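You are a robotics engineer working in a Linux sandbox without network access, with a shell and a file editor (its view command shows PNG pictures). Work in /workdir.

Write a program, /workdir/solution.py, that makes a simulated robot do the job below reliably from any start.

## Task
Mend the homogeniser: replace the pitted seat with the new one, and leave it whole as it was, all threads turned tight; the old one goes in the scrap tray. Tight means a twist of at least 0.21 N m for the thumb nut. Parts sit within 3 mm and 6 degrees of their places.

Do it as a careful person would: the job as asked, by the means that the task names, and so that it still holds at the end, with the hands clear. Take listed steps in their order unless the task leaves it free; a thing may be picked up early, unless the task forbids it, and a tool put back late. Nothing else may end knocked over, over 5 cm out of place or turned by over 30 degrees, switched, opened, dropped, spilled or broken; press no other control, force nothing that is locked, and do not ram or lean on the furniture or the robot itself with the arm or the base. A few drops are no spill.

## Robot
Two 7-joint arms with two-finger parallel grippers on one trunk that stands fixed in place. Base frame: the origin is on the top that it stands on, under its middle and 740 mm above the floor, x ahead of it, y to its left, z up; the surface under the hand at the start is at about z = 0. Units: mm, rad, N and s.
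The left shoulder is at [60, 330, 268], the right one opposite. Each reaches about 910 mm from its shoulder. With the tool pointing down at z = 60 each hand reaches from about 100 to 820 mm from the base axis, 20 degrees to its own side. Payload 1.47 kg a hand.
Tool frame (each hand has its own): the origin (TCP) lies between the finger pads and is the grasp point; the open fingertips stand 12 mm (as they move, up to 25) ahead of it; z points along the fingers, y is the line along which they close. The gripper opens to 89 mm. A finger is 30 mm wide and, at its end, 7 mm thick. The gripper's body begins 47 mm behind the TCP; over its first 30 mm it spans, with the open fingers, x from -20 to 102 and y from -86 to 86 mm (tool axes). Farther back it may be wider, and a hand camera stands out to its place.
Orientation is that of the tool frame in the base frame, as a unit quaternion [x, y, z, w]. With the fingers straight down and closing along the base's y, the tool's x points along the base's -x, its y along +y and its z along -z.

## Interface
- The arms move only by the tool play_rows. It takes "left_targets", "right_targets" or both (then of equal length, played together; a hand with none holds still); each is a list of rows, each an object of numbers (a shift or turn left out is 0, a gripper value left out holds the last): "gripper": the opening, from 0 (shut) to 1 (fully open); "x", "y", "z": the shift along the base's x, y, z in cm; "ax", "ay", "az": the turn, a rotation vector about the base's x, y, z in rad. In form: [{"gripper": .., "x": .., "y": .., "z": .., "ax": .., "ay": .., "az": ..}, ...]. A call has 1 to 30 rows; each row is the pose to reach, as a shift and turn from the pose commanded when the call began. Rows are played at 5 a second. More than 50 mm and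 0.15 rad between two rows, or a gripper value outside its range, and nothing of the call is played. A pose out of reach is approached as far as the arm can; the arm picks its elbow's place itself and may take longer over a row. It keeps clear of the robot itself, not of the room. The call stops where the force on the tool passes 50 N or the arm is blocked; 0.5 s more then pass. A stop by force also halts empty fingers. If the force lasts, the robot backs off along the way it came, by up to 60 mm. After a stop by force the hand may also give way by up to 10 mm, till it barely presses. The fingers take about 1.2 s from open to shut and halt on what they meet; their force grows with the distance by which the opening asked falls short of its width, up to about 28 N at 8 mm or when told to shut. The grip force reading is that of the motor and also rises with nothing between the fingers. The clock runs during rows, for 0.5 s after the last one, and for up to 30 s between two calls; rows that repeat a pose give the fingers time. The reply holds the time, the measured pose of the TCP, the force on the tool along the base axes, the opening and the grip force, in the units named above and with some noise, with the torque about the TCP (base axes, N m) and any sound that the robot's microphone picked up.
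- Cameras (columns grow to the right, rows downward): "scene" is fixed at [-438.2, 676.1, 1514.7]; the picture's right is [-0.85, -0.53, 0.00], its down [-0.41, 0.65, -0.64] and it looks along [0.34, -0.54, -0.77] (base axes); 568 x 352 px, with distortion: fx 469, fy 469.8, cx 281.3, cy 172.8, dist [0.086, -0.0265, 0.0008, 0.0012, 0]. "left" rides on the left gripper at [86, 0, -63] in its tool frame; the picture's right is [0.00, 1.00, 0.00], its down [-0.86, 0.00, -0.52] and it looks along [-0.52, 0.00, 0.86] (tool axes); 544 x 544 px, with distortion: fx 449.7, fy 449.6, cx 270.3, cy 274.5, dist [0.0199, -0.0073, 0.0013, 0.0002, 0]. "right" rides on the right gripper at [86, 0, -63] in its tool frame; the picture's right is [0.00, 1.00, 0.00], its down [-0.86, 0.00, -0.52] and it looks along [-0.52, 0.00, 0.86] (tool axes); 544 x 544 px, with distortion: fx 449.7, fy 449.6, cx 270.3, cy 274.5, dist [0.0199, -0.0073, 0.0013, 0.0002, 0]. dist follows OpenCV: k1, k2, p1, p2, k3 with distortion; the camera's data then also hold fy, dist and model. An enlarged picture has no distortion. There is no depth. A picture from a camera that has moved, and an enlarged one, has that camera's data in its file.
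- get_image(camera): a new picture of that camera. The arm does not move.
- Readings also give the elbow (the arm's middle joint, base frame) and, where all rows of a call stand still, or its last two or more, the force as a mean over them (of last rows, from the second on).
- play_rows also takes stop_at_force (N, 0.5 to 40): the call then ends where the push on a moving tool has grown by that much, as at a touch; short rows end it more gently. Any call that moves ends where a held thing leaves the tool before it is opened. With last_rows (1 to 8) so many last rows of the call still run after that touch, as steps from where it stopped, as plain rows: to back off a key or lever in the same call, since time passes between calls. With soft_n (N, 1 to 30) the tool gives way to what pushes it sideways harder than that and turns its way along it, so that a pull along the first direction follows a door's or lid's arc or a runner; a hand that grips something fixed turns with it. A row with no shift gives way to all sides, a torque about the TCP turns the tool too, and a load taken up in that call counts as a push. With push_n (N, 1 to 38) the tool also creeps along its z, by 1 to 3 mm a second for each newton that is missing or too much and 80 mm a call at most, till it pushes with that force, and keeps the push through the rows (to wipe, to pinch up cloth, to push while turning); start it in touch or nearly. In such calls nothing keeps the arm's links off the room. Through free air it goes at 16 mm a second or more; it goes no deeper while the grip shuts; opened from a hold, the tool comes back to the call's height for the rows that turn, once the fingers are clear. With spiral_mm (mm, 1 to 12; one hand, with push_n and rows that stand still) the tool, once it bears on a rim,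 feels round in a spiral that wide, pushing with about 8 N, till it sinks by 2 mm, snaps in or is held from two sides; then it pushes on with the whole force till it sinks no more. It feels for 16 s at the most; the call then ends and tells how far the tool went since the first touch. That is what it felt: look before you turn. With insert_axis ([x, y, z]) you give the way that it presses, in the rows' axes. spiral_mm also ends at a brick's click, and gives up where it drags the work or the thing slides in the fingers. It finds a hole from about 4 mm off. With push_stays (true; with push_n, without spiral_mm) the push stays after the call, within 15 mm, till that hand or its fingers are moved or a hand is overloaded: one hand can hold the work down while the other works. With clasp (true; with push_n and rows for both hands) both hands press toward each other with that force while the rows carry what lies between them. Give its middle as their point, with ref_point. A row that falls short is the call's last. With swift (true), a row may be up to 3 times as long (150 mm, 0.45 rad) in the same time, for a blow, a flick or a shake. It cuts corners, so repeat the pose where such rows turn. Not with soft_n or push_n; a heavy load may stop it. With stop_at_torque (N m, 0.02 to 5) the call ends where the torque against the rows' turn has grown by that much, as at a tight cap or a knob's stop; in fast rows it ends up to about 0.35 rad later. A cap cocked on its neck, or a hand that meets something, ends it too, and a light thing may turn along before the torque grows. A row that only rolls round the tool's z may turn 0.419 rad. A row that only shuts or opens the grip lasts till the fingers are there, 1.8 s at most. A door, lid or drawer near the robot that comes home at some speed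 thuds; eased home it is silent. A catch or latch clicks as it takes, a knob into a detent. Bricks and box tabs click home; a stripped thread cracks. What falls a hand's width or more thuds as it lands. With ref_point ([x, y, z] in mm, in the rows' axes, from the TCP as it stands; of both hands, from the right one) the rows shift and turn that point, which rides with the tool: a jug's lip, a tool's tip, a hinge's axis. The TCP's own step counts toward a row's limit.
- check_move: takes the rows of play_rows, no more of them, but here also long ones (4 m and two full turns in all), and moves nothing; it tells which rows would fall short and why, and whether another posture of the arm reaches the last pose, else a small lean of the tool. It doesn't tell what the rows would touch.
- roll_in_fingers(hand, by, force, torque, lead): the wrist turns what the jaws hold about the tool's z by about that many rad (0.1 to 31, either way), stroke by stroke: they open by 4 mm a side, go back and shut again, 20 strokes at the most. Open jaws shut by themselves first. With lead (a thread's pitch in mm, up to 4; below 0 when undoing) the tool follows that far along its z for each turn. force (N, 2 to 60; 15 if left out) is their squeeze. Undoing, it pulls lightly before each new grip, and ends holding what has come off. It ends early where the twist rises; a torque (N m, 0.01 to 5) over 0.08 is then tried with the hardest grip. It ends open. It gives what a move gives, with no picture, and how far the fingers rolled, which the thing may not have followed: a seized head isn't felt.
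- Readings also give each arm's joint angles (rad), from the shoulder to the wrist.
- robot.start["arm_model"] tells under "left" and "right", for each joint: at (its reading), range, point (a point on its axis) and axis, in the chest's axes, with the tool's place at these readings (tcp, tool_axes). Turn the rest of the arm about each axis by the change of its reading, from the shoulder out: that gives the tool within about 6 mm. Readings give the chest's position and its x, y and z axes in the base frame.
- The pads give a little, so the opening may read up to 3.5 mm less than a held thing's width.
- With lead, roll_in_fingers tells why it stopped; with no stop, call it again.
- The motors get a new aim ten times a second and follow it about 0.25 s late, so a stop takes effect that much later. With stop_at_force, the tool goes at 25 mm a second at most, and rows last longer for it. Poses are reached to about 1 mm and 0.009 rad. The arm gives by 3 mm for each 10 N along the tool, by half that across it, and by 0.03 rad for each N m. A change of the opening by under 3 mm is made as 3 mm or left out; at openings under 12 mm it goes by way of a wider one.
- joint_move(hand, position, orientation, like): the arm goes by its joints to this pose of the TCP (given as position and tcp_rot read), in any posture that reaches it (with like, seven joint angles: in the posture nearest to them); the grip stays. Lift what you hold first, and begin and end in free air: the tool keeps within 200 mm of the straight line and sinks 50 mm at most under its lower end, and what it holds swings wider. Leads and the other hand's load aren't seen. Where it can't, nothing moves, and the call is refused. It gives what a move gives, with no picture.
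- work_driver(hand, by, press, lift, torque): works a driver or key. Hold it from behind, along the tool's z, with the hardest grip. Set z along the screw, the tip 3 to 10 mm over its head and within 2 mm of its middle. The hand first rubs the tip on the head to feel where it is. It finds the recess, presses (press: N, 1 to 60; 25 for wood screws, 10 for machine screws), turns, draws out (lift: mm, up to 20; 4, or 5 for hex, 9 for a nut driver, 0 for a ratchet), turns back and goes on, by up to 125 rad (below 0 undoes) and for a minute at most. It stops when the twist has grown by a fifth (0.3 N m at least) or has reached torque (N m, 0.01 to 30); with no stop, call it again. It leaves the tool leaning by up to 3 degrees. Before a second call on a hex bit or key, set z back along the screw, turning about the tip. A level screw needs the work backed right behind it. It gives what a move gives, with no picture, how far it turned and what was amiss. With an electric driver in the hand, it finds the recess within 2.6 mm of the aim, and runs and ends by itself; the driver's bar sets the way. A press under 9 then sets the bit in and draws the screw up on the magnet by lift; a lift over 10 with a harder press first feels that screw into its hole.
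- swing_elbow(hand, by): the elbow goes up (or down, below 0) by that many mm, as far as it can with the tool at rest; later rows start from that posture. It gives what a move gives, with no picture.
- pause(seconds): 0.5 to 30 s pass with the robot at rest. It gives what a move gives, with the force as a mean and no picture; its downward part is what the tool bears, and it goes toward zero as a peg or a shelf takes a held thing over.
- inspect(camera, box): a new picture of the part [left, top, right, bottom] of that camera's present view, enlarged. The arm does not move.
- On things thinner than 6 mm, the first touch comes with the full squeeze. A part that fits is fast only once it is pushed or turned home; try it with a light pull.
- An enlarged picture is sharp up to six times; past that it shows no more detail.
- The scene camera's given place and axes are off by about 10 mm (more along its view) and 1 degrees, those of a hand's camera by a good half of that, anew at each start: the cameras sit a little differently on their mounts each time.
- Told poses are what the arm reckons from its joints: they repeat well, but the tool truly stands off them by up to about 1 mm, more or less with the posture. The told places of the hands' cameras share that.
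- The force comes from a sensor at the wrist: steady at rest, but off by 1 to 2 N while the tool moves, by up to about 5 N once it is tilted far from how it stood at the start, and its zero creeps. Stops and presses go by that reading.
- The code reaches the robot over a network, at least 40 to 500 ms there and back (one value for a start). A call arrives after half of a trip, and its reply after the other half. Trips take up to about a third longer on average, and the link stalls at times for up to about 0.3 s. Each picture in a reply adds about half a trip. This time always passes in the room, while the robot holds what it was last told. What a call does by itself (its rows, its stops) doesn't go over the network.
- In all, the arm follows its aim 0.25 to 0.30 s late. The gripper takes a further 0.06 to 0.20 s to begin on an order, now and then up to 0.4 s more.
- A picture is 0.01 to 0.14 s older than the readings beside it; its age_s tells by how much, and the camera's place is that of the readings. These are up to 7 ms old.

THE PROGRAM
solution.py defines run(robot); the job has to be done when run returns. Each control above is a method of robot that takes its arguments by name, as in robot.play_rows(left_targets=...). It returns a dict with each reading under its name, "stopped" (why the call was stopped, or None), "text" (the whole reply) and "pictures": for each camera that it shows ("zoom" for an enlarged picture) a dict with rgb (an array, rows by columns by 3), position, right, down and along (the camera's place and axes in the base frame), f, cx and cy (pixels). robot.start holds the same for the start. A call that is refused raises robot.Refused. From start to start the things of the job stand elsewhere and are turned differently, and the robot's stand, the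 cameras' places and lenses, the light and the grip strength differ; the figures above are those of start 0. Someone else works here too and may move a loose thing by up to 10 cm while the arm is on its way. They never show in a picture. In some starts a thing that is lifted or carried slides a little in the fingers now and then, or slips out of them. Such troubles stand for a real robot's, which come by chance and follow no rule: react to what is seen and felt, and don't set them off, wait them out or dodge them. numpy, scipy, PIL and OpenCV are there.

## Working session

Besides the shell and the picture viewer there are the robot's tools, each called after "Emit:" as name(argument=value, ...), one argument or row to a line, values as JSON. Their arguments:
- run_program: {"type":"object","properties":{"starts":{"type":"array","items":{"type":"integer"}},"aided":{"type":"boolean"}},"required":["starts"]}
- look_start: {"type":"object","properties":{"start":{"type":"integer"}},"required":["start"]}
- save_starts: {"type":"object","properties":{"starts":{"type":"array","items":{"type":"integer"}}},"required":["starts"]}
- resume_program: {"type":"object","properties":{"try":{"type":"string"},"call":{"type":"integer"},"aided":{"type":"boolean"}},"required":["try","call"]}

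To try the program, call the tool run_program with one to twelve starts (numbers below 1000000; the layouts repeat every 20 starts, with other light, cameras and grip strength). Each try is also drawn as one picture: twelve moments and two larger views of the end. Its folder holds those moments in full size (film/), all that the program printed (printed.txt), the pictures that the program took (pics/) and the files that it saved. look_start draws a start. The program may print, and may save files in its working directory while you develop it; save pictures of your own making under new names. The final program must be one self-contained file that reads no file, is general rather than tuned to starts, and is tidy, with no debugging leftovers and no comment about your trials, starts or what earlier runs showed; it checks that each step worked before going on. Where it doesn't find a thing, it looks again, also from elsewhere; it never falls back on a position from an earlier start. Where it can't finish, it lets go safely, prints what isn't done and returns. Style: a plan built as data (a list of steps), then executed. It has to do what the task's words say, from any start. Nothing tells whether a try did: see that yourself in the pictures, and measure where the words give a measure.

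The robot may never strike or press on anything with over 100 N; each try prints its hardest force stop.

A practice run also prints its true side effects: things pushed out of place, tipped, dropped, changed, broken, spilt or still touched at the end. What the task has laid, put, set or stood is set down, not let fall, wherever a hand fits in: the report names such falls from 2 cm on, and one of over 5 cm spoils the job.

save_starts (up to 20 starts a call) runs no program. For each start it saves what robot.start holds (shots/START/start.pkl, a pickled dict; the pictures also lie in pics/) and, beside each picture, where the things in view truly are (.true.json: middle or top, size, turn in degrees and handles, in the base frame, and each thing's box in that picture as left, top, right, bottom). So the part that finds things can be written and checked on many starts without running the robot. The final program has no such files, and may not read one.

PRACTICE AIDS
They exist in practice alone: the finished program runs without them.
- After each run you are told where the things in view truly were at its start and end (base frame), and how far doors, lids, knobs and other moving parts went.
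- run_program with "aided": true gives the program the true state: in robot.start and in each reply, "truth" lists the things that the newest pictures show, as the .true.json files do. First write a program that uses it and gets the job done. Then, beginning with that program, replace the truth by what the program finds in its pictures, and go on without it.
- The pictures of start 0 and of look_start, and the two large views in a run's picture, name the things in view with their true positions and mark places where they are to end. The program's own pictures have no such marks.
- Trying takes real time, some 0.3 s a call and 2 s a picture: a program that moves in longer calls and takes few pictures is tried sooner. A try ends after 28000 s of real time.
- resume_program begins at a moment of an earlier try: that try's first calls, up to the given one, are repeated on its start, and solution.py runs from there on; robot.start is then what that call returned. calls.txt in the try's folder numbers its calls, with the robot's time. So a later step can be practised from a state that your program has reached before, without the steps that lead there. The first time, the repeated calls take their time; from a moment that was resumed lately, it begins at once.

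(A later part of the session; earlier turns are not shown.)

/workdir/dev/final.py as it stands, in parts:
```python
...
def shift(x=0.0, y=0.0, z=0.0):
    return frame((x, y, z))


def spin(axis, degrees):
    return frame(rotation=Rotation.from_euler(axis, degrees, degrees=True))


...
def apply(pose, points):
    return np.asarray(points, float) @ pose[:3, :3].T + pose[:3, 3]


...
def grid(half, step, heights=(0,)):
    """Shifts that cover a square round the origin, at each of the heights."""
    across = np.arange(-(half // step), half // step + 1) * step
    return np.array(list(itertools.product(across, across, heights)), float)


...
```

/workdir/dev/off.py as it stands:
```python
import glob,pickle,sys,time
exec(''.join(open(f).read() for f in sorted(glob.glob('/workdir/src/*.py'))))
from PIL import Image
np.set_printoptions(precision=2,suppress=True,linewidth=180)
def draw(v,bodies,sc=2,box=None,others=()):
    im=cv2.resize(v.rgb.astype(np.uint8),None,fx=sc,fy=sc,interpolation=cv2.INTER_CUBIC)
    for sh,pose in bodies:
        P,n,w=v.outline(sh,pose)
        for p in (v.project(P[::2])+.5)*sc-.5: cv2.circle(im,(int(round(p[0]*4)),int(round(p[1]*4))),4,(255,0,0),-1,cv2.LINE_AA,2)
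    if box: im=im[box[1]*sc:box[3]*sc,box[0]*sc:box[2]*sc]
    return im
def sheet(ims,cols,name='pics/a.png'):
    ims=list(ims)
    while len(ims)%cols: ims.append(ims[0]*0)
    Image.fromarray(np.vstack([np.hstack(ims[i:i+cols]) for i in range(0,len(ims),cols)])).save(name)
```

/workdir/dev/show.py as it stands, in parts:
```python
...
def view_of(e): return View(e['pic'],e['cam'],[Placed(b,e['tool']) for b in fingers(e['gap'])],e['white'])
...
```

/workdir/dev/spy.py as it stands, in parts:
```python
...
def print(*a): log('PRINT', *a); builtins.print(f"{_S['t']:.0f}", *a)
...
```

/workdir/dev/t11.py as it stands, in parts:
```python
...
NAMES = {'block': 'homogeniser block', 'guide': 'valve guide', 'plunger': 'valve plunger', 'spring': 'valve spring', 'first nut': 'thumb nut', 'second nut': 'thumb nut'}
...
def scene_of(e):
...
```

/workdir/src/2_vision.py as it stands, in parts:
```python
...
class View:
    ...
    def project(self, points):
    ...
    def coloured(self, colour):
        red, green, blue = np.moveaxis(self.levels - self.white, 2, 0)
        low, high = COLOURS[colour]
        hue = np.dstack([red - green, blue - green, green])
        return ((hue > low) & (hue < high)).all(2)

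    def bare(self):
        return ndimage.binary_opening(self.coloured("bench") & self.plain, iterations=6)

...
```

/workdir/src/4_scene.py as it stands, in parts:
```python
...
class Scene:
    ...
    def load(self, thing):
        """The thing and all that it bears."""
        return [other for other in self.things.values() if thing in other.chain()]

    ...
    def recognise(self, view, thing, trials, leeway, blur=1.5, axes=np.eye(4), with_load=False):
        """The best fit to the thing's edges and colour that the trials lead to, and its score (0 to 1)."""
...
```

```bash
cd /workdir; sed -n 1,240p src/6_job.py
```

```text
# ------------------------------------------------------------------------------------------------ the job

CLEARANCE = 25.0    # kept under the hand and what it holds on the way
FAR = 1.4           # the stretch beyond which a place is left to the other hand
STROKE = 170.0      # of the wrist, in turning a nut
TIGHT = 0.38        # N m
PITCHES = (-20, 55)     # between which the hand can work close to the bench

# Places of the TCP, with y to the hand's own side, from which it looks over the bench.
SURVEY = ((300, 130, 420), (330, 470, 420))
# Shifts from the block, heights, and turns of the wrist, from which a camera's mount is measured.
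CALIBRATION = ((0, 0, 240, 0), (0, 0, 200, 65), (-30, 30, 260, 30), (0, 0, 200, -65), (20, -20, 180, -20),
               (30, 0, 220, 45), (30, 0, 220, -45), (20, 0, 190, 15), (0, -30, 230, -35))


class Job:
    def __init__(self, robot):
        self.scene = Scene()
        self.bench, self.things, self.block = self.scene.bench, self.scene.things, self.scene.things["block"]
        self.hands = [Hand(robot, side) for side in ("left", "right")]
        self.hand = self.hands[0]       # the one at work; the other one rests
        self.failures = []              # poses of the tool in which it met something unforeseen

    # ---- getting about

    def use(self, hand):
        if hand is not self.hand:
            self.travel(self.hand.rest)
            self.hand = hand

    def handiest(self, thing, goal=None):
        """The hand that can best take the thing; it is a help if it can reach the goal, too."""
        return min(self.hands, key=lambda hand: self.effort(thing, hand)(self.best_grip(thing, hand))
                   + 0.1 * (hand is not self.hand) + (0 if goal is None else min(hand.stretch(goal), FAR)))

    def way_to(self, goal, gap=None):
        """The lowest of a few ways, round and over what stands on the bench, that the arm can follow to the goal."""
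        hand, held = self.hand, self.hand.held
        start, turn, body = hand.aim, hand.turn_to(goal), hull(max(hand.gap, gap or 0))
        if held:
            load = [apply(inverse(hand.pose) @ thing.pose, thing.points[::3]) for thing in self.scene.load(held)]
            body = np.vstack([body, *load])
        ground = self.bench.heights(self.scene.besides(held), margin=12)
        step = step_between(start, turned(goal, -turn))
        share = np.linspace(0, 1, 2 + int(max(np.linalg.norm(step[:2]) / 20, abs(turn) / 8)))
        aside = np.cross(unit(step[:3] * (1, 1, 0)), (0, 0, 1)) * np.sin(np.pi * share)[:, None]
        ways = []
        for bend, turning in itertools.product((0, -70, 70, -150, 150), (share, share * 2, share * 2 - 1)):
            way = [shift(*bend * side) @ turned(stepped(start, step * part), turn * np.clip(done, 0, 1))
                   for part, side, done in zip(share, aside, turning)]
            levels = np.array([self.bench.lowest(ground, body, pose) + CLEARANCE for pose in way])
            if not held:
                levels = np.maximum(levels, [pose[2, 3] for pose in way])
            levels = ndimage.grey_closing(ndimage.maximum_filter1d(levels, 3), 9, mode="nearest")
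            cost = levels.mean() + levels.max() / 2 + abs(bend) / 5 + 50 * max(map(hand.stretch, way))
            ways.append((cost, [at_height(pose, z) for pose, z in zip(way, levels)]))
        for _, way in sorted(ways, key=lambda item: item[0]):
            way[0] = at_height(way[0], max(way[0][2, 3], start[2, 3]))
            way[-1] = at_height(way[-1], max(way[-1][2, 3], goal[2, 3]))
            poses = [pose for one, other in zip([start, *way], [*way, goal]) if np.abs(one - other).max() > 1e-6
                     for pose in line(one, other, 25 if held else 45)] or [goal]
            if hand.can_play(poses):
                return poses
        return None

    def travel(self, goal, gap=None):
        if not self.try_travel(goal, gap):
            raise Trouble(f"the {self.hand.side} hand has no way to {goal[:3, 3].round()}")

    def try_travel(self, goal, gap):
        way = self.way_to(goal, gap)
        if way:
            self.hand.play(way, None if self.hand.held else gap)
            self.hand.raise_elbow()
        return bool(way)

    def touchdown(self, tool, gap):
        """The height at which the tool, lowered in that pose, would come to the known things."""
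        return self.bench.lowest(self.bench.relief(self.scene.known(), margin=12), hull(gap), tool)

    def effort(self, thing, hand):
        """A measure of how ill a pose of the tool suits the arm, and the room round the thing."""
        ground = self.bench.heights(self.scene.besides(thing.chain()[0]), margin=8)
        body = hull(thing.width + 20)
        return lambda tool: (hand.strain(tool) + max(0, self.bench.lowest(ground, body, tool) - tool[2, 3]) / 40
                             + sum(np.abs(step_between(tool, failure) / ([25] * 3 + [0.35] * 3)).max() < 1
                                   for failure in self.failures))

    def best_grip(self, thing, hand):
        """The pose in which to take the thing. On the block, the fingers must pass beside the studs. A round
        thing that has tipped is best taken across its lean, and so that pitching the hand will right it."""
        tilt, pose = tilt_of(thing.pose), thing.pose
        if thing.round and thing.tipped:
            lean = np.degrees(np.arctan2(pose[1, 2], pose[0, 2]))
            ways = [(lean, PITCHES[0], 0), (lean + 180, min(PITCHES[0] + tilt, 30), 0.1),
                    *((heading, 0, 0.6) for heading in range(0, 360, 15))]
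            grips = [(pointing_down(*thing.centre[:2], thing.bottom + 2.5 + 15 * abs(np.sin(np.radians(pitch))),
                                    heading, pitch) @ shift(z=-fingertip(thing.width)), cost)
                     for heading, pitch, cost in ways]
        else:
            if thing.round or tilt < 3:
                pose = upright(*pose[:3, 3], yaw_of(pose))
            grips = [(pose @ pointing_down(0, 0, thing.grasp, turn), 0)
                     for turn in range(0, 360, 30 if thing.round and not thing.fitted else 180)]
        effort = self.effort(thing, hand)
        return min(grips, key=lambda grip: effort(grip[0]) + grip[1])[0]

    # ---- finding things

    def views_from(self, stations):
        """A view from each of the stations that the arm can get to."""
        return (self.hand.look() for station in stations if self.try_travel(station, FULL_GAP))

    def visit(self, thing, goal=None):
        self.use(self.handiest(thing, goal))
        self.find(thing)

    def find(self, thing):
        """Brings the hand over the thing, and makes sure of its pose and of those of the things that bear it."""
        self.scene.dead_ends, gap = [], thing.width + 18
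        for attempt in range(6):
            root = thing.chain()[0]
            tool = pointing_down(*root.centre[:2], 190, heading_of(self.best_grip(thing, self.hand)))
            self.travel(at_height(tool, max(130, self.touchdown(tool, gap) + 45)) if root.base else tool, gap)
            view = self.hand.look()
            missing = next((link for link in thing.chain() if not self.scene.confirm(view, link)), None)
            if missing is None:
                return
            self.hunt(missing, view, dead_end=attempt > 0)
        raise Trouble(f"the {thing.name} is not where it seemed to be")

    def hunt(self, thing, view, dead_end=False):
        """Looks for a thing that is not where it was, in the given view and then from ever farther off."""
        if self.scene.discover([view], thing):
            return
        if dead_end:
            self.scene.dead_ends.append(thing.centre)
        x, y, _ = thing.centre
        stations = [(x - 40, y, 300), (x - 40, y + 130, 340), (x - 40, y - 130, 340), (x + 60, y, 340),
                    *((ahead, side * aside, z) for ahead, aside, z in SURVEY for side in (1, -1))]
        views = self.views_from(pointing_down(max(x, 190), y, z, 0, 25) for x, y, z in stations)
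        if not any(self.scene.discover([view], thing) for view in views):
            raise Trouble(f"the {thing.name} is nowhere to be seen")

    # ---- taking and placing

    def lower(self, z, force):
        """Goes down towards the height till the hand meets that force, and returns by how much it fell short."""
        self.hand.move_to_height(z, 4, stop_at_force=force)
        return self.hand.pose[2, 3] - z

    def reach_for(self, thing, grip):
        """Brings the open fingers down round the thing; beside a fallen one, they may come to rest on an edge."""
        hand, gap = self.hand, thing.width + (24 if thing.fallen else 18)
        self.travel(at_height(grip, hand.aim[2, 3]), gap)
        hand.move_to_height(np.clip(self.touchdown(grip, gap) + 12, grip[2, 3], hand.aim[2, 3]))
        short = self.lower(grip[2, 3], 6)
        if short > (8 if thing.fallen else 2.5):
            self.failures.append(grip)
            raise Trouble(f"the fingers met something on their way to the {thing.name}")
        if short > 1.5:
            hand.move(shift(z=2) @ hand.aim)

    def lift(self):
        """Draws the held thing straight up till it is free of the block or the bench."""
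        hand, thing = self.hand, self.hand.held
        free = STUD_TOP + 8 if apart(thing.pose, self.block.pose) < 60 else 30
        if hand.move_to_height(hand.aim[2, 3] + max(0, free - thing.bottom), 5, stop_at_force=15):
            raise Trouble(f"the {thing.name} caught on something as it was lifted")

    def take(self, thing):
        """Picks up a thing that has just been found."""
        self.reach_for(thing, self.best_grip(thing, self.hand))
        self.hand.grip(0)
        self.hand.seize(thing)
        self.lift()

    def tool_for(self, pose, turns):
        """The pose of the tool that brings the held thing to the pose; a round thing may be turned, too."""
        thing = self.hand.held
        return min((turned(pose, turn) @ inverse(thing.offset) for turn in (turns if thing.round else (0,))),
                   key=self.effort(thing, self.hand))

    def release(self):
        hand = self.hand
        thing = hand.let_go()
        hand.grip(max(thing.width, hand.gap) + 18)
        hand.move_to_height(hand.aim[2, 3] + 40, 12)

    def lay(self, pose):
        """Sets the held thing down at the pose."""
        hand, thing = self.hand, self.hand.held
        tool = self.tool_for(pose, range(0, 360, 30))
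        self.travel(shift(z=CLEARANCE + 5) @ tool)
        standing = tool @ thing.offset
        if self.scene.confirm(hand.look(), thing) and not thing.fallen:
            tool = standing @ inverse(thing.offset)
        hand.move(shift(z=12) @ tool, 8, stop_at_force=4)
        if self.lower(tool[2, 3] - 8, 3) > 8 + (12 if thing.fallen else 6):
            self.failures += [turned(tool, turn) for turn in range(0, 360, 30)]
            raise Trouble(f"something is in the way where the {thing.name} is to stand")
        self.release()
        thing.put(standing, self.scene.tray_at(standing))

    def stance(self):
        """The pose nearest to upright in which the hand can set the held thing down on the origin."""
        thing = self.hand.held
        pitch = np.clip(np.degrees(np.arctan2(thing.offset[0, 2], -thing.offset[2, 2])), *PITCHES)
        pose = pointing_down(0, 0, 0, 0, pitch) @ thing.offset
        pose = spin("z", -yaw_of(pose)) @ shift(*-pose[:3, 3]) @ pose
        return shift(z=-apply(pose, thing.points)[:, 2].min()) @ pose

    def free_spot(self, near):
        """A pose on the bare bench, close to the given one, where the held thing can stand and be taken again."""
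        thing, effort, stance = self.hand.held, self.effort(self.hand.held, self.hand), self.stance()
        spots = self.bench.spots(self.scene.besides(thing), max(thing.radius + 25, 55))
        spots = spots[np.argsort(np.linalg.norm(spots - near[:3, 3], axis=1))[:150]]
        poses = [upright(*spot, turn) @ stance for spot in spots
                 for turn in (range(0, 360, 30) if thing.round else (yaw_of(thing.pose),))]
        poses.sort(key=lambda pose: effort(pose @ inverse(thing.offset)) + apart(pose, near) / 200)
        while poses:
            if self.way_to(poses[0] @ inverse(thing.offset)):
                return poses[0]
            poses = [pose for pose in poses if apart(pose, poses[0]) > 50]
        raise Trouble(f"there is no room on the bench for the {thing.name}")

    def park(self, thing):
        """Moves the thing till it is seen to stand upright on the bench."""
        for _ in range(6):
            self.visit(thing)
            if thing.parked:
                return
            self.take(thing)
            self.lay(self.free_spot(self.block.pose))
        raise Trouble(f"the {thing.name} cannot be stood on the bench")

    def fetch(self, thing, goal):
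        """Picks up the thing, upright and with a hand that can take it to the goal; it may take several moves."""
        for _ in range(6):
            self.visit(thing, goal)
```

```bash
cd /workdir; sed -n 241,460p src/6_job.py; cat dev/t17.py dev/spy.py dev/tip.py dev/resume.py; ls runs | tail -8
```

```text
            ready = thing.fitted or thing.parked
            self.take(thing)
            if ready and self.hand.stretch(goal) <= max(FAR, min(hand.stretch(goal) for hand in self.hands)):
                return
            self.lay(self.free_spot(shift(250)))
        raise Trouble(f"the {thing.name} cannot be got hold of in the right way")

    def slide_home(self):
        """Lines the held part up over its place, by eye, and lowers it as far as it goes by itself."""
        hand, thing = self.hand, self.hand.held
        rest = THREAD_START if "nut" in thing.name else thing.place[2, 3]
        turns = range(0, 360, 30 if "nut" in thing.name else 180)
        about = yaw_of(inverse(thing.place) @ self.tool_for(thing.place, turns) @ thing.offset)

        def over():
            return at_height(thing.place, STUD_TOP + 7) @ spin("z", about) @ inverse(thing.offset)

        def sink(force):
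            self.lower(hand.pose[2, 3] - (thing.pose[2, 3] - rest) - 8, force)

        for _ in range(4):
            self.travel(over())
            view = hand.look()
            if not self.scene.confirm(view, self.block):
                self.hunt(self.block, view)
                continue
            if not self.scene.confirm(view, thing):
                raise Trouble(f"the {thing.name} cannot be seen in the fingers")
            hand.move(over(), 4)
            for way_down in (lambda: sink(6), lambda: sink(8), hand.feel) * 2:
                way_down()
                if thing.pose[2, 3] < rest + 2.5:
                    break
            if rest - 6.5 < thing.pose[2, 3] < rest + 2.5:
                thing.fallen = False
                return
            hand.move_to_height(over()[2, 3], 10)
        raise Trouble(f"the {thing.name} does not slide home")

    # ---- turning nuts

    def meet(self, nut):
        """Brings the open fingers round a nut that has just been found; returns the middle of the wrist's strokes."""
        hand, effort = self.hand, self.effort(nut, self.hand)
        x, y, z = nut.pose[:3, 3]
        ahead = pointing_down(x, y, z + nut.grasp, hand.bearing(nut.pose))
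        middle = min((turned(ahead, turn) for turn in range(-60, 61, 15)),
                     key=lambda pose: sum(effort(turned(pose, STROKE * part)) for part in np.linspace(-0.5, 0.5, 7)))
        self.reach_for(nut, middle)
        return heading_of(middle)

    def regrip(self, nut, heading):
        hand = self.hand
        if hand.gap < nut.width + 6:
            hand.grip(nut.width + 12)
        hand.play(line(hand.aim, turned(hand.aim, wrap(heading - heading_of(hand.aim))), 10, 0.4))
        hand.grip(0)
        if abs(hand.gap - nut.width) > 4:
            raise Trouble(f"the fingers missed the {nut.name}")

    def wind(self, nut, middle, rise):
        """Turns a nut, stroke by stroke, so that it rises or sinks by so much; tells whether it met a stop."""
        degrees = 360 * rise / PITCH
        strokes = int(np.ceil(abs(degrees) / STROKE))
        for _ in range(strokes):
            self.regrip(nut, middle - degrees / strokes / 2)
            if self.hand.turn(degrees / strokes, **({"stop_at_torque": 0.15} if rise < 0 else {})):
                return True
        return False

    def comes_off(self):
        """Tries by a light pull whether the nut in the fingers has left its thread."""
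        hand, start = self.hand, self.hand.aim
        if hand.move(shift(z=5) @ start, 1, stop_at_force=4):
            hand.move(start)
            return False
        return True

    # ---- the steps of the plan

    def survey(self):
        """Looks over the bench with both hands, and finds the block and the trays."""
        views = []
        for hand in self.hands[::-1]:
            self.use(hand)
            views += self.views_from(pointing_down(ahead, aside * hand.sign, z, 0, 25) for ahead, aside, z in SURVEY)
        for thing in (self.block, *self.scene.trays):
            if not self.scene.discover(views, thing):
                raise Trouble(f"the {thing.name} is nowhere to be seen")
        self.bench.learn(views, self.scene.known())

    def calibrate(self, side):
        """Measures how a hand's camera sits on its mount, from views of the block from several sides."""
        self.use(next(hand for hand in self.hands if hand.side == side))
        hand, block, sightings = self.hand, self.block, []
        for view in self.views_from(pointing_down(*block.pose[:2, 3] + (x, y), z, hand.bearing(block.pose) + turn)
                                    for x, y, z, turn in CALIBRATION):
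            pose, score = self.scene.recognise(view, block, [(block.pose, grid(20, 2.5, (-9, 0, 9)))],
                                               (8, 8, 8, 2, 2, 3), 2, with_load=True)
            if score > SURE:
                sightings.append((view.pose, pose))
            elif not sightings:
                self.hunt(block, view)
            if len(sightings) == 5:
                break
        if len(sightings) < 4:
            raise Trouble("the block cannot be made out from all sides")
        change, pose = hand_eye(sightings, block.points[::8], block.pose)
        hand.camera = hand.camera @ change
        block.put(pose)

    def unscrew(self, name):
        nut = self.things[name]
        self.visit(nut)
        if nut.fitted:
            middle = self.meet(nut)
            self.wind(nut, middle, max(0.1, THREAD_START + 0.7 - nut.pose[2, 3]))
            for _ in range(8):
                if self.comes_off():
                    break
                self.wind(nut, middle, 0.4 * PITCH)
            else:
                raise Trouble(f"the {name} does not come off")
            nut.put(at_height(nut.pose, self.hand.pose[2, 3] - nut.grasp), self.block)
            self.hand.seize(nut)
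            self.lift()
            self.lay(self.free_spot(self.block.pose))
        self.park(nut)

    def take_off(self, name):
        self.park(self.things[name])

    def scrap(self, name):
        thing, tray = self.things[name], self.things["scrap tray"]
        self.visit(tray)
        self.fetch(thing, tray.pose)
        self.lay(tray.pose @ shift(z=TRAY_FLOOR))
        self.find(thing)
        if thing.on is not tray:
            raise Trouble(f"the {name} is not in the {tray.name}")

    def fit(self, name):
        thing = self.things[name]

        def sits():
            return not thing.fallen and (thing.fitted if "nut" in name else thing.is_home())

        if thing.fitted:
            self.visit(thing)
        if not sits():
            self.fetch(thing, thing.place)
            self.slide_home()
            self.release()
            self.find(thing)
        if not sits():
            raise Trouble(f"the {name} does not sit right")

    def run_down(self, name):
        """Screws a nut down to its own height and no farther, so that the yoke stays level on the spring."""
        nut, stopped = self.things[name], False
        self.use(self.handiest(nut))
        for _ in range(5):
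            self.find(nut)
            proud = nut.pose[2, 3] - nut.place[2, 3]
            if not nut.fitted:
                break
            if proud < (2.5 if stopped else 0.7):
                return
            stopped = self.wind(nut, self.meet(nut), 0.2 - proud)
            self.hand.grip(nut.width + 18)
        raise Trouble(f"the {name} does not run down its thread")

    def tighten(self, name):
        nut = self.things[name]
        self.visit(nut)
        hand, middle = self.hand, self.meet(nut)
        for _ in range(6):
            self.regrip(nut, middle + STROKE / 2)
            gone, step, twists = 0.0, 1.5, []
            while gone < STROKE:
                hand.turn(-step)
                gone, twists = gone + step, twists + [hand.twist]
                if twists[-1] > TIGHT or len(twists) >= 10 and min(twists[-10:]) > 0.7 * TIGHT:
                    hand.grip(nut.width + 18)
                    return
                step = 1.5 if twists[-1] > 0.22 else 4 if twists[-1] > 0.07 else min(2 * step, 15)
        raise Trouble(f"the {name} does not get tight")

    def inspect(self, *names):
        for name in names:
            thing = self.things[name]
            self.visit(thing)
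            if not thing.is_home():
                raise Trouble(f"the {name} does not sit right")

    # ---- after a trouble, and at the end

    def free_hand(self):
        """Sets down what the hand holds, opens it and draws it up."""
        hand, thing = self.hand, self.hand.held
        if thing and apart(thing.pose, thing.place) < 5 and thing.pose[2, 3] < STUD_TOP:
            self.lower(hand.aim[2, 3] - (thing.pose[2, 3] - thing.place[2, 3]), 5)
            self.release()
        elif thing:
            self.lay(self.free_spot(thing.pose))
        else:
            hand.grip(min(max(hand.gap + 12, 40), FULL_GAP))
        hand.move_to_height(max(hand.aim[2, 3], 190), 12)

    def set_down(self):
        """The last resort: lowers what the hand holds onto whatever is under it."""
        if self.hand.held:
            self.lower(self.hand.held.grasp - 5, 4)
            self.release()

    def stand_clear(self):
        self.travel(self.hand.rest)


# discover offline:  RUN:idx:name[:x]   (x = with the true place barred)
import sys; A=sys.argv[1:]; sys.argv=sys.argv[:1]
exec(open('dev/t11.py').read())
def bare_of(run):
    st=pickle.load(open(f'runs/{run}/states.pkl','rb')); b=Bench(); return np.unpackbits(st[sorted(st)[-1]][1]['bare'])[:b.bare.size].reshape(b.bare.shape)>0
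def disc(run,i,n,bar=False,L=None):
    e=(L or load(run))[i]; S=scene_of(e); S.bench.bare=bare_of(run); v=view_of(e); th=S.things[n]; got=[]
    if bar: S.dead_ends=[th.centre-true_of(e,th,th.pose)[0]]
    old=S.recognise
    def rec(*a,**k): o=old(*a,**k); got.append(o); return o
    S.recognise=rec; t=time.time(); S.discover([v],th); t=time.time()-t
    return e,v,th,got,t
if A:
  ims=[]
  for a in A:
    r,i,n,*x=a.split(':'); e,v,th,got,t=disc(r,int(i),n,bool(x))
    print(a[4:],f'{t:.0f}s',' | '.join('-' if p is None else f'{s:.2f} t{tilt_of(p):.0f} e{np.linalg.norm(true_of(e,th,p)[0]):.0f}' for p,s in got),' true',true_of(e,th,th.pose)[1]['tilt'])
    c=np.clip(v.project(th.centre),60,484).astype(int); ims.append(draw(v,[(th.shapes,th.pose)],3,(c[0]-60,c[1]-60,c[0]+60,c[1]+60)))
  sheet(ims,4)


# ---------------- spy (development only)
import builtins, pickle, time as _time, traceback
_LOG = open('log.txt', 'w'); _SHOTS = []; _S = dict(t=0, truth={}, job=None, read=None)
def log(*a): builtins.print(f"{_S['t']:6.1f}", *a, file=_LOG, flush=True)
def print(*a): log('PRINT', *a); builtins.print(f"{_S['t']:.0f}", *a)
def _f(p): return f"({p[0,3]:.1f},{p[1,3]:.1f},{p[2,3]:.1f} y{yaw_of(p):.1f} t{tilt_of(p):.1f})"
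_NAMES = {'block': 'homogeniser block', 'guide': 'valve guide', 'plunger': 'valve plunger', 'spring': 'valve spring', 'first nut': 'thumb nut', 'second nut': 'thumb nut'}
def _true(thing, pose):
    L = _S['truth'].get(_NAMES.get(thing.name, thing.name))
    if not L or pose is None: return ''
    c = apply(pose, thing.middle); t = min(L, key=lambda t: np.linalg.norm(c - t['centre']))
    return f"err {np.round(c - t['centre'], 1)} true yaw {t['yaw']} tilt {t['tilt']}"
class _Spy:
    def __init__(s, r): s.r = r; s.start = r.start; s.Refused = r.Refused; s.n = 0
    def __getattr__(s, name):
        def call(**kw):
            r = getattr(s.r, name)(**kw); s.n += 1
            if r.get('truth'):
                for n in {t['name'] for t in r['truth']}: _S['truth'][n] = [t for t in r['truth'] if t['name'] == n]
            if 'time' in r: _S['t'] = r['time']
            if 'spiral_mm' in kw: log('SPIRAL')
            if name == 'check_move':
                if 'short' in r['text']: log('CHECK', r['text'][:200])
            elif name != 'get_image':
                h = kw.get('hand') or ('left' if 'left_targets' in kw else 'right'); rows = kw.get(h + '_targets', [])
                P = frame(r[h + '_position'], Rotation.from_quat(r[h + '_tcp_rot']))
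                extra = [l[:170] for l in r['text'].split('\n') if l.strip() and not l.startswith(('time', 'left_', 'right_', 'chest', 'left joints', 'right joints', 'stopped', 'stops so'))]
                log(f"  #{s.n} {h[0]} {name[:4]}{len(rows)} {r[h+'_position']} h{heading_of(P):.0f} F{r[h+'_contact_force']} Tz{r[h+'_ft_torque'][2]} g{r[h+'_finger_gap']} J{np.degrees(r[h+'_joint angles']).round().astype(int).tolist()}".replace(', ',','), (r['stopped'] or '')[:90], extra or '')
            else: _S['pic'] = r['pictures'][kw['camera']]
            return r
        return call
def _wrap(cls, name, after=None, before=None):
    old = getattr(cls, name)
    def new(self, *a, **k):
        if before: before(self, *a, **k)
        out = old(self, *a, **k)
        if after: after(self, out, *a, **k)
        return out
    setattr(cls, name, new)
def _looked(hand, view):
    job = _S['job']
    _SHOTS.append(dict(tag=_S.get('step', ''), hand=hand.side, pic=_S['pic'], cam=view.pose, tool=hand.pose, gap=hand.gap, white=view.white, truth=dict(_S['truth']), t=_S['t'], fits=[],
        belief={t.name: (getattr(t.on, 'name', None) if not isinstance(t.on, Hand) else 'HAND', t.pose) for t in job.scene.known()}))
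    log(f"  look {len(_SHOTS)-1}")
def _recognised(scene, out, view, thing, *a, **k):
    _SHOTS[-1]['fits'].append((thing.name, *out))
    log(f"    see {thing.name} {out[1]:.2f}", '' if out[0] is None else _f(out[0]), _true(thing, out[0]), 'HELD' if isinstance(thing.on, Hand) else '')
_wrap(Hand, 'look', _looked); _wrap(Scene, 'recognise', _recognised)
_wrap(Job, '__init__', lambda job, *a: _S.update(job=job))
for _n in {s[0] for s in PLAN} | {'free_hand'}:
    _wrap(Job, _n, before=lambda job, *a, _n=_n: (_S.update(step=f"{_n} {' '.join(a)}"), log('STEP', _n, *a, f"cpu {_time.process_time():.0f}")))
_wrap(Job, 'calibrate', lambda job, *a: log('mount', job.hand.side, np.round(step_between(shift(86, 0, -63) @ spin('y', -31.1) @ spin('z', 90), job.hand.camera) * ([1]*3 + [57.3]*3), 2), _f(job.block.pose)))
_STATES = {}
def _state(job):
    name = lambda on: None if on is None else on.side if isinstance(on, Hand) else on.name
    return dict(things={t.name: (name(t.on), t.offset) for t in job.things.values()}, fallen=[t.name for t in job.things.values() if t.fallen], bare=np.packbits(job.bench.bare), hand=job.hand.side,
        hands={h.side: {k: getattr(h, k) for k in ('aim', 'camera', 'white', 'pose', 'gap', 'wrist', 'twist')} for h in job.hands})
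def _keep(job, *a, _n): _STATES[_S['spy'].n] = (( _n, *a), _state(job)); log('   state at call', _S['spy'].n)
for _n in {s[0] for s in PLAN}: _wrap(Job, _n, before=lambda job, *a, _n=_n: _keep(job, *a, _n=_n))
def _played(hand, out, *a, **k):
    d = step_between(hand.aim, hand.pose); _LOG.write(f"        dev {np.round(d[:3], 1)} {np.round(np.degrees(d[3:]), 1)}\n") if _DEV else 0
_DEV = False
_wrap(Hand, 'play', _played)
_RESUME = _EXTRA = None
_run = run
def run(robot):
    spy = _S['spy'] = _Spy(robot)
    if _RESUME:
        import base64, zlib
        spy.n, step, st = pickle.loads(zlib.decompress(base64.b64decode(_RESUME)))
        PLAN[:] = PLAN[PLAN.index(step):]
        if _EXTRA: PLAN[:] = list(_EXTRA[0]) + PLAN[:_EXTRA[1]]
        spy.start = dict(robot.start, pictures={s: dict(position=[0, 0, 0], right=[1, 0, 0], down=[0, 1, 0], along=[0, 0, 1]) for s in ('left', 'right')})
        def restore(job, *a):
            by = {**job.things, **{h.side: h for h in job.hands}, None: None}
            for n, (on, off) in st['things'].items(): job.things[n].on, job.things[n].offset = by[on], off
            for n in st.get('fallen', []): job.things[n].fallen = True
            for h in job.hands: vars(h).update(st['hands'][h.side])
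            job.hand = by[st['hand']]; job.bench.bare = np.unpackbits(st['bare'])[:job.bench.bare.size].reshape(job.bench.bare.shape) > 0
        for s in ('left', 'right'):
            for k, v in (('position', [0, 0, 0]), ('tcp_rot', [0, 0, 0, 1]), ('finger_gap', 0), ('ft_torque', [0, 0, 0]), ('joint angles', [0] * 7)): spy.start.setdefault(f'{s}_{k}', v)
        _wrap(Job, '__init__', restore)
    try: _run(spy)
    except Exception: print(traceback.format_exc()[-900:])
    finally: pickle.dump(_SHOTS, open('log.pkl', 'wb')); pickle.dump(_STATES, open('states.pkl', 'wb'))

# ---- dev: tips things over, to practise standing them up
def _tip(job, name, flip=False):
    thing = job.things[name]; job.visit(thing); hand = job.hand
    if flip:
        m = shift(*thing.middle); thing.put(thing.pose @ m @ spin('y', 180) @ inverse(m), thing.on); thing.fallen = True
        job.take(thing); job.lay(job.free_spot(shift(250)))
    else:
        job.take(thing); job.lay(job.free_spot(shift(340, -20 * hand.sign))); job.find(thing)
        grip = pointing_down(*thing.centre[:2], 15.5, hand.bearing(thing.pose) + _TIPTURN * hand.sign, 55) @ shift(z=-fingertip(thing.width))
        grip = min((turned(grip @ shift(z=fingertip(thing.width)), t) @ shift(z=-fingertip(thing.width)) for t in range(0, 360, 15)), key=job.effort(thing, hand))
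        job.reach_for(thing, grip); hand.grip(0); thing.put(thing.pose, hand); hand.held, hand.span = thing, hand.gap; job.lift()
        c = thing.centre; tool = pointing_down(c[0], c[1], 80, heading_of(hand.aim), -20)
        job.travel(tool); job.lower(10, 3); job.release()
    thing.fallen = True; log('TIPPED', name)
def _ends(job, name):
    thing = job.things[name]; job.visit(thing); hand = job.hand; a = thing.pose[:3, 2]; lean = np.degrees(np.arctan2(a[1], a[0]))
    for h in (lean, lean + 180):
        if job.try_travel(pointing_down(*thing.centre[:2], 75, h, -10), 60): hand.look(); log('END', h)
Job.tip, Job.ends, _TIPTURN = _tip, _ends, 85
def _insert(before, *steps):
    k = PLAN.index(before); PLAN[k:k] = steps
def _resumed_with(*steps, stop=None):
    global _EXTRA; _EXTRA = (steps, stop)
# resume.py RUN CALL : builds solution.py that goes on from that state
import sys,pickle,zlib,base64,os
os.system('/workdir/dev/build.sh spy '+' '.join(sys.argv[3:]))
n=int(sys.argv[2]); step,st=pickle.load(open(f'/workdir/runs/{sys.argv[1]}/states.pkl','rb'))[n]
open('/workdir/solution.py','a').write(f"\n_RESUME = {base64.b64encode(zlib.compress(pickle.dumps((n,step,st))))!r}\n"); print(step)
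019_start28
019_start31
019_start33
019_start38
019_start39
020_start39
021_start39
022_start39
```

```bash
cd /workdir; cat dev/t11.py dev/t12.py dev/show.py dev/lg.sh; grep -n "look\|see\|TIPPED\|END\|PRINT" runs/022_start39/log.txt | cut -c1-150 | head -90
```

```text
# held / standing bias of each model, against truth (relative to the block's or a constant offset)
__name__='x'
exec(open('/workdir/dev/show.py').read())
import glob
NAMES = {'block': 'homogeniser block', 'guide': 'valve guide', 'plunger': 'valve plunger', 'spring': 'valve spring', 'first nut': 'thumb nut', 'second nut': 'thumb nut'}
class FakeHand(Hand):
    def __init__(s,pose): s.pose=pose
def scene_of(e):
    S=Scene(); H=FakeHand(e['tool'])
    for t in S.things.values(): t.on=None; t.offset=None
    for n,(on,p) in e['belief'].items(): S.things[n].put(p)
    for n,(on,p) in e['belief'].items():
        if on: S.things[n].offset=inverse(H.pose if on=='HAND' else e['belief'][on][1])@p
    for n,(on,p) in e['belief'].items():
        if on: S.things[n].on=H if on=='HAND' else S.things[on]
    for t in S.things.values():
        if t.name not in e['belief']: t.on,t.offset=None,None
    return S
def true_of(e,thing,pose):
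    L=e['truth'].get(NAMES.get(thing.name,thing.name))
    c=apply(pose,thing.middle); t=min(L,key=lambda t:np.linalg.norm(c-t['centre'])); return c-t['centre'],t
if len(sys.argv)>1 and sys.argv[1]=='bias':
  R={}
  for run in sorted(glob.glob(sys.argv[2])):
    L=load(run[5:])
    for i,e in enumerate(L):
        if e['tag'].startswith(('survey','calib')): continue
        S=scene_of(e); v=view_of(e)
        for n in dict.fromkeys(n for n,p,s in e['fits']):
            if n not in e['belief'] or (len(sys.argv)>3 and n not in sys.argv[3:]+['block','guide']): continue
            th=S.things[n]; sc=[]
            old=S.recognise
            def rec(*a,**k): o=old(*a,**k); sc.append(o); return o
            S.recognise=rec; S.confirm(v,th); del S.recognise
            p,s=sc[0]
            if p is None: continue
            err,t=true_of(e,th,p)
            if np.linalg.norm(err)>9: continue
            k=(n.replace('first ','').replace('second ',''),'held' if isinstance(th.on,Hand) else 'fitted' if th.fitted else 'loose')
            R.setdefault(k,[]).append((s,*(err@e['tool'][:3,:3]*(1,1,-1))))
  for k in sorted(R):
    a=np.array(R[k]); print(f'{k[0]:12}{k[1]:7}',len(a),'score',np.percentile(a[:,0],[0,10,50]),'err',a[:,1:].mean(0),'sd',a[:,1:].std(0))
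def diag(run,i,n,half=60,sc=4):
    e=load(run)[i]; S=scene_of(e); v=view_of(e); th=S.things[n]; got=[]
    old=S.recognise
    def rec(*a,**k): o=old(*a,**k); got.append(o); return o
    S.recognise=rec; S.confirm(v,th); p,s=got[0]
    others=[Placed(sh,o.pose) for o in S.known() if o is not th for sh in o.shapes]
    P,N,W=v.outline(th.shapes,p); k=v.shows(P,others); px=v.project(P[k]); m,c=v.nearest_edges(px,N[k],1.5); b=np.minimum(c/.5,1)*(abs(m)<1)
    im=cv2.resize(v.rgb.astype(np.uint8),None,fx=sc,fy=sc,interpolation=cv2.INTER_CUBIC); im=(255*(im/255)**0.6).astype(np.uint8)
    for q,bb in zip((px+.5)*sc-.5,b): cv2.circle(im,(int(q[0]*4),int(q[1]*4)),5,(int(255*(1-bb)),int(255*bb),0),-1,cv2.LINE_AA,2)
    c=np.clip(v.project(apply(p,th.middle)),half,544-half).astype(int); im=im[(c[1]-half)*sc:(c[1]+half)*sc,(c[0]-half)*sc:(c[0]+half)*sc].copy()
    cv2.putText(im,f"{run[4:]} {i} {n} {s:.2f} vis {W[k].sum()/W.sum():.2f}",(4,14),0,0.5,(255,255,0),1); return im
import sys; A=sys.argv[1:]; sys.argv=sys.argv[:1]
exec(open('dev/t11.py').read())
ims=[]
for a in A:
    r,i,n=a.split(':'); ims.append(diag(r,int(i),n))
sheet(ims,3)
# show.py RUN cols scale idx...   draws the fits of each look
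exec(open('/workdir/dev/off.py').read())
def load(run): return pickle.load(open(f'/workdir/runs/{run}/log.pkl','rb'))
def view_of(e): return View(e['pic'],e['cam'],[Placed(b,e['tool']) for b in fingers(e['gap'])],e['white'])
if __name__=='__main__':
    L=load(sys.argv[1]); T=make_things(); ims=[]; sc=float(sys.argv[3])
    for i in sys.argv[4:]:
        raw=i.endswith('r'); i=int(i.rstrip('r')); e=L[i]; v=view_of(e)
        im=draw(v,[] if raw else [(T[n].shapes,p) for n,p,s in e['fits'] if p is not None],2)
        im=cv2.resize(im,None,fx=sc/2,fy=sc/2,interpolation=cv2.INTER_AREA)
        cv2.putText(im,f"{i} {e['tag']} "+' '.join(f'{s:.2f}' for n,p,s in e['fits'][:4]),(4,14),0,0.5,(255,255,0),1); ims.append(im)
    sheet(ims,int(sys.argv[2]))
def crop(run,i,half=60,sc=4,name=None,raw=False,T=make_things()):
    e=load(run)[i]; v=view_of(e); F=[f for f in e['fits'] if f[1] is not None and (name is None or f[0]==name)]; n,p,s=F[0] if name else F[-1]
    c=np.clip(v.project(apply(p,T[n].middle)),half,544-half).astype(int)
    im=draw(v,[] if raw else [(T[n].shapes,p)],sc,(c[0]-half,c[1]-half,c[0]+half,c[1]+half)).copy()
    cv2.putText(im,f"{run[4:]} {i} {n} {s:.2f}",(4,14),0,0.5,(255,255,0),1); return im
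#!/bin/bash
# lg.sh RUN pattern before after
grep -v "state at\|  look " /workdir/runs/$1/log.txt | grep -m${5:-1} -B$3 -A$4 "$2" | sed 's/the force on the tool changed by as much as was asked.*/TOUCH/; s/stopped in row/row/; s/ (\(left\|right\) hand)//; s/true yaw/ty/; s/ hand out of reach, approached as far as the arm can//' | tr -s ' ' | cut -c1-${W:-200}
3: 480.6   look 0
4: 480.6     see spares tray 0.81 (304.4,305.1,0.0 y87.4 t0.0) err [-3.6  0.1 -0.5] true yaw -93.0 tilt 0 
5: 480.6     see new seat 0.79 (299.3,305.4,4.0 y87.4 t0.0) err [-0.7 -0.6  0. ] true yaw -93.0 tilt 0 
12: 494.0   look 1
13: 494.0     see new seat 0.86 (339.9,-19.1,30.1 y-60.3 t0.3) err [-0.1  1.9  0.1] true yaw -150.0 tilt 0 HELD
19: 501.6   look 2
20: 501.6     see new seat 0.72 (340.4,-20.8,-0.0 y-60.0 t0.0) err [-0.6  1.2 -0. ] true yaw -150.0 tilt 0 
32: 529.0 TIPPED new seat
34: 534.4   look 3
35: 534.4     see new seat 0.45 (180.5,56.4,29.6 y-68.5 t0.0) err [-150.5   81.4   26.6] true yaw -72.0 tilt 90 
36: 534.4     see new seat 0.58 (179.2,76.5,41.6 y-126.1 t90.0) err [-146.2  108.6   29.6] true yaw -72.0 tilt 90 
37: 534.4     see new seat 0.45 (208.4,59.8,21.1 y131.4 t38.2) err [-127.2   88.    16.2] true yaw -72.0 tilt 90 
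38: 534.4     see new seat 0.23 (156.6,71.9,29.9 y53.5 t0.0) err [-174.4   96.9   26.9] true yaw -72.0 tilt 90 
39: 534.4     see new seat 0.45 (180.5,56.4,29.6 y-126.1 t0.0) err [-150.5   81.4   26.6] true yaw -72.0 tilt 90 
40: 534.4     see new seat 0.64 (177.7,77.7,41.6 y-136.4 t90.0) err [-147.8  109.9   29.6] true yaw -72.0 tilt 90 
41: 534.4     see new seat 0.85 (187.8,33.2,15.4 y134.0 t34.9) err [-147.4   61.3   10.8] true yaw -72.0 tilt 90 
42: 534.4     see new seat 0.23 (156.6,71.9,29.9 y53.5 t0.0) err [-174.4   96.9   26.9] true yaw -72.0 tilt 90 
44: 552.9   look 4
45: 552.9     see new seat 0.43 (165.7,63.1,29.6 y134.0 t0.0) err [-165.3   88.1   26.6] true yaw -72.0 tilt 90 
46: 552.9     see new seat 0.45 (127.1,19.0,41.6 y37.0 t90.0) err [-199.2   51.7   29.6] true yaw -72.0 tilt 90 
47: 552.9     see new seat 0.59 (214.6,67.0,29.5 y134.0 t57.7) err [-121.7   97.5   22.3] true yaw -72.0 tilt 90 
48: 552.9     see new seat 0.43 (157.1,72.6,14.7 y53.5 t0.0) err [-173.9   97.6   11.7] true yaw -72.0 tilt 90 
49: 552.9     see new seat 0.44 (165.7,63.1,29.6 y134.0 t0.0) err [-165.3   88.1   26.6] true yaw -72.0 tilt 90 
50: 552.9     see new seat 0.47 (127.8,18.7,41.6 y33.5 t90.0) err [-198.5   51.3   29.6] true yaw -72.0 tilt 90 
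51: 552.9     see new seat 0.59 (214.7,67.0,29.5 y134.0 t57.9) err [-121.7   97.5   22.3] true yaw -72.0 tilt 90 
52: 552.9     see new seat 0.43 (157.1,72.6,14.7 y53.5 t0.0) err [-173.9   97.6   11.7] true yaw -72.0 tilt 90 
54: 572.2   look 5
55: 572.2     see new seat 0.49 (166.5,64.8,29.6 y134.0 t0.0) err [-164.5   89.8   26.6] true yaw -72.0 tilt 90 
56: 572.2     see new seat 0.11 (185.4,131.7,41.6 y73.7 t90.0) err [-152.1  150.4   29.6] true yaw -72.0 tilt 90 
57: 572.2     see new seat 0.66 (204.4,52.8,29.5 y134.0 t60.8) err [-132.1   83.4   21.9] true yaw -72.0 tilt 90 
58: 572.2     see new seat 0.42 (157.2,72.7,14.5 y53.5 t0.0) err [-173.8   97.7   11.5] true yaw -72.0 tilt 90 
61: 592.0   look 6
62: 592.0 END 134.68198665507796
65: 601.6   look 7
66: 601.6 END 314.68198665507794
68: 604.2   look 8
69: 604.2     see first nut 0.88 (239.9,-18.6,-0.0 y66.5 t0.0) err [-0.1  1.4 -0.5] true yaw -68.0 tilt 0 
76: 614.5   look 9
77: 614.5     see first nut 0.85 (339.8,-19.8,30.9 y-59.9 t0.6) err [-1.2  1.2  0.4] true yaw -75.0 tilt 0 HELD
80: 617.2 PRINT tip first nut: something is in the way where the first nut is to stand
83: 623.7   look 10
84: 623.7     see first nut 0.88 (360.2,20.4,30.4 y-60.1 t0.2) err [-0.8  1.4 -0.1] true yaw -75.0 tilt 1 HELD
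91: 635.0   look 11
92: 635.0     see first nut 0.88 (360.9,19.3,0.0 y-60.0 t0.0) err [-0.1  1.3 -0.5] true yaw -75.0 tilt 0 
99: 650.3   look 12
100: 650.3     see first nut 0.86 (359.4,20.9,28.8 y-60.3 t0.3) err [-0.6  1.9 -0.7] true yaw -76.0 tilt 1 HELD
106: 659.2   look 13
107: 659.2     see first nut 0.87 (361.2,19.1,-0.0 y-60.0 t0.0) err [ 0.2  1.1 -0.5] true yaw -76.0 tilt 0 
119: 688.7 TIPPED first nut
122: 696.8   look 14
123: 696.8     see first nut 0.39 (350.8,18.7,0.0 y-64.3 t0.0) err [ 0.8  1.7 -5.5] true yaw -64.0 tilt 90 
124: 696.8     see first nut 0.65 (222.3,27.5,5.3 y144.0 t41.0) err [-62.2  -9.2   2.7] true yaw 81.0 tilt 0 
125: 696.8     see first nut 0.49 (217.7,32.5,22.2 y155.5 t139.8) err [-57.6 -10.2   6.7] true yaw 81.0 tilt 0 
126: 696.8     see first nut 0.00   
127: 696.8     see first nut 0.40 (350.8,18.6,0.0 y144.0 t0.0) err [ 0.8  1.6 -5.5] true yaw -64.0 tilt 90 
128: 696.8     see first nut 0.65 (222.0,27.1,5.3 y144.0 t41.0) err [-62.5  -9.6   2.7] true yaw 81.0 tilt 0 
129: 696.8     see first nut 0.49 (219.6,35.0,22.2 y144.0 t138.7) err [-55.8  -8.3   6.8] true yaw 81.0 tilt 0 
130: 696.8     see first nut 0.00   
132: 708.9   look 15
133: 708.9     see first nut 0.46 (344.3,20.3,0.0 y144.0 t0.0) err [-5.7  3.3 -5.5] true yaw -64.0 tilt 90 
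134: 708.9     see first nut 0.30 (188.8,34.9,25.4 y143.0 t41.0) err [-95.7  -1.8  22.8] true yaw 81.0 tilt 0 
135: 708.9     see first nut 0.61 (255.8,74.7,11.4 y144.0 t62.4) err [-30.3  39.1   6.3] true yaw 81.0 tilt 0 
136: 708.9     see first nut 0.00   
137: 708.9     see first nut 0.38 (344.3,20.3,0.0 y144.0 t0.0) err [-5.7  3.3 -5.5] true yaw -64.0 tilt 90 
138: 708.9     see first nut 0.30 (175.9,17.2,25.4 y142.9 t41.0) err [-108.6  -19.4   22.8] true yaw 81.0 tilt 0 
139: 708.9     see first nut 0.61 (255.8,74.7,11.4 y144.1 t62.4) err [-30.3  39.2   6.3] true yaw 81.0 tilt 0 
140: 708.9     see first nut 0.00   
142: 726.4   look 16
143: 726.4     see first nut 0.27 (212.1,119.8,8.5 y144.1 t0.0) err [-67.9  79.8   8. ] true yaw 81.0 tilt 0 
144: 726.4     see first nut 0.41 (209.5,121.1,13.8 y138.6 t41.0) err [-74.7  84.8  11.2] true yaw 81.0 tilt 0 
145: 726.4     see first nut 0.59 (249.9,83.3,18.2 y143.9 t62.9) err [-36.3  47.7  13.1] true yaw 81.0 tilt 0 
146: 726.4     see first nut 0.09 (180.9,104.8,103.6 y53.5 t0.0) err [-99.1  64.8 103.1] true yaw 81.0 tilt 0 
149: 744.8   look 17
150: 744.8 END 144.22918234272834
153: 754.3   look 18
154: 754.3 END 324.22918234272834
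156: 758.9   look 19
157: 758.9     see second nut 0.85 (279.7,41.1,-0.0 y55.7 t0.0) err [-0.3  1.1 -0.5] true yaw 81.0 tilt 0 
164: 772.7   look 20
165: 772.7     see second nut 0.86 (299.2,-18.8,29.1 y-60.2 t0.7) err [-0.9  2.2 -0.4] true yaw 115.0 tilt 0 HELD
168: 775.6 PRINT tip second nut: something is in the way where the second nut is to stand
171: 780.0   look 21
172: 780.0     see second nut 0.81 (280.3,19.8,30.8 y-60.3 t0.4) err [-0.6  0.8  0.3] true yaw 115.0 tilt 1 HELD
179: 790.5   look 22
180: 790.5     see second nut 0.83 (280.5,20.8,0.0 y-60.0 t0.0) err [-0.5  0.8 -0.5] true yaw 115.0 tilt 0 
187: 806.0   look 23
188: 806.0     see second nut 0.82 (359.7,20.0,29.3 y-60.3 t0.5) err [-0.3  2.1 -0.2] true yaw 115.0 tilt 1 HELD
191: 808.6 PRINT tip second nut: something is in the way where the second nut is to stand
194: 817.2   look 24
195: 817.2     see second nut 0.84 (280.1,19.1,31.1 y-60.1 t0.2) err [-0.9  1.1  0.6] true yaw 115.0 tilt 1 HELD
```

```bash
cd /workdir; cat dev/off.py; cat > dev/t18.py <<'EOF'
# fit at the true pose of a tipped thing:  RUN:idx:name
import sys; A=sys.argv[1:]; sys.argv=sys.argv[:1]
exec(open('dev/t17.py').read())
ims=[]
for a in A:
    r,i,n=a.split(':'); e=load(r)[int(i)]; S=scene_of(e); v=view_of(e); th=S.things[n]
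    t=max(e['truth'][NAMES.get(n,n)],key=lambda t:t['tilt']); print(t)
    best=None
    for turn in range(0,360,10):
        p=shift(*t['centre'])@spin('z',turn)@spin('y',t['tilt'])@shift(*-th.middle)
        p,s=S.recognise(v,th,[(p,grid(3,1))],(8,8,0,0,0,10),1.5,with_load=True)
        if p is not None and (best is None or s>best[1]): best=(p,s,turn)
    p,s,turn=best; print(a,round(s,2),turn,np.round(apply(p,th.middle)-t['centre'],1),np.round(p[:3,2],2))
    c=np.clip(v.project(np.array(t['centre'])),60,484).astype(int); box=(c[0]-60,c[1]-60,c[0]+60,c[1]+60)
    ims+= [draw(v,[],3,box),draw(v,[(th.shapes,p)],3,box)]
    m=(v.coloured(th.colour)*120+v.bare()*60).astype(np.uint8)[box[1]:box[3],box[0]:box[2]]; ims.append(np.dstack([cv2.resize(m,None,fx=3,fy=3,interpolation=0)]*3))
sheet(ims,3)
EOF
python3 dev/t18.py "022_start39:3:new seat" "022_start39:14:new seat" "022_start39:14:first nut"
```

```text
import glob,pickle,sys,time
exec(''.join(open(f).read() for f in sorted(glob.glob('/workdir/src/*.py'))))
from PIL import Image
np.set_printoptions(precision=2,suppress=True,linewidth=180)
def draw(v,bodies,sc=2,box=None,others=()):
    im=cv2.resize(v.rgb.astype(np.uint8),None,fx=sc,fy=sc,interpolation=cv2.INTER_CUBIC)
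    for sh,pose in bodies:
        P,n,w=v.outline(sh,pose)
        for p in (v.project(P[::2])+.5)*sc-.5: cv2.circle(im,(int(round(p[0]*4)),int(round(p[1]*4))),4,(255,0,0),-1,cv2.LINE_AA,2)
    if box: im=im[box[1]*sc:box[3]*sc,box[0]*sc:box[2]*sc]
    return im
def sheet(ims,cols,name='pics/a.png'):
    ims=list(ims)
    while len(ims)%cols: ims.append(ims[0]*0)
    Image.fromarray(np.vstack([np.hstack(ims[i:i+cols]) for i in range(0,len(ims),cols)])).save(name)Traceback (most recent call last):
  File "/workdir/dev/t18.py", line 17, in <module>
    sheet(ims,3)
    ~~~~~^^^^^^^
  File "<string>", line 15, in sheet
    return _nx.concatenate(arrs, 0, dtype=dtype, casting=casting)
           ~~~~~~~~~~~~~~~^^^^^^^^^^^^^^^^^^^^^^^^^^^^^^^^^^^^^^^
ValueError: need at least one array to concatenate
```

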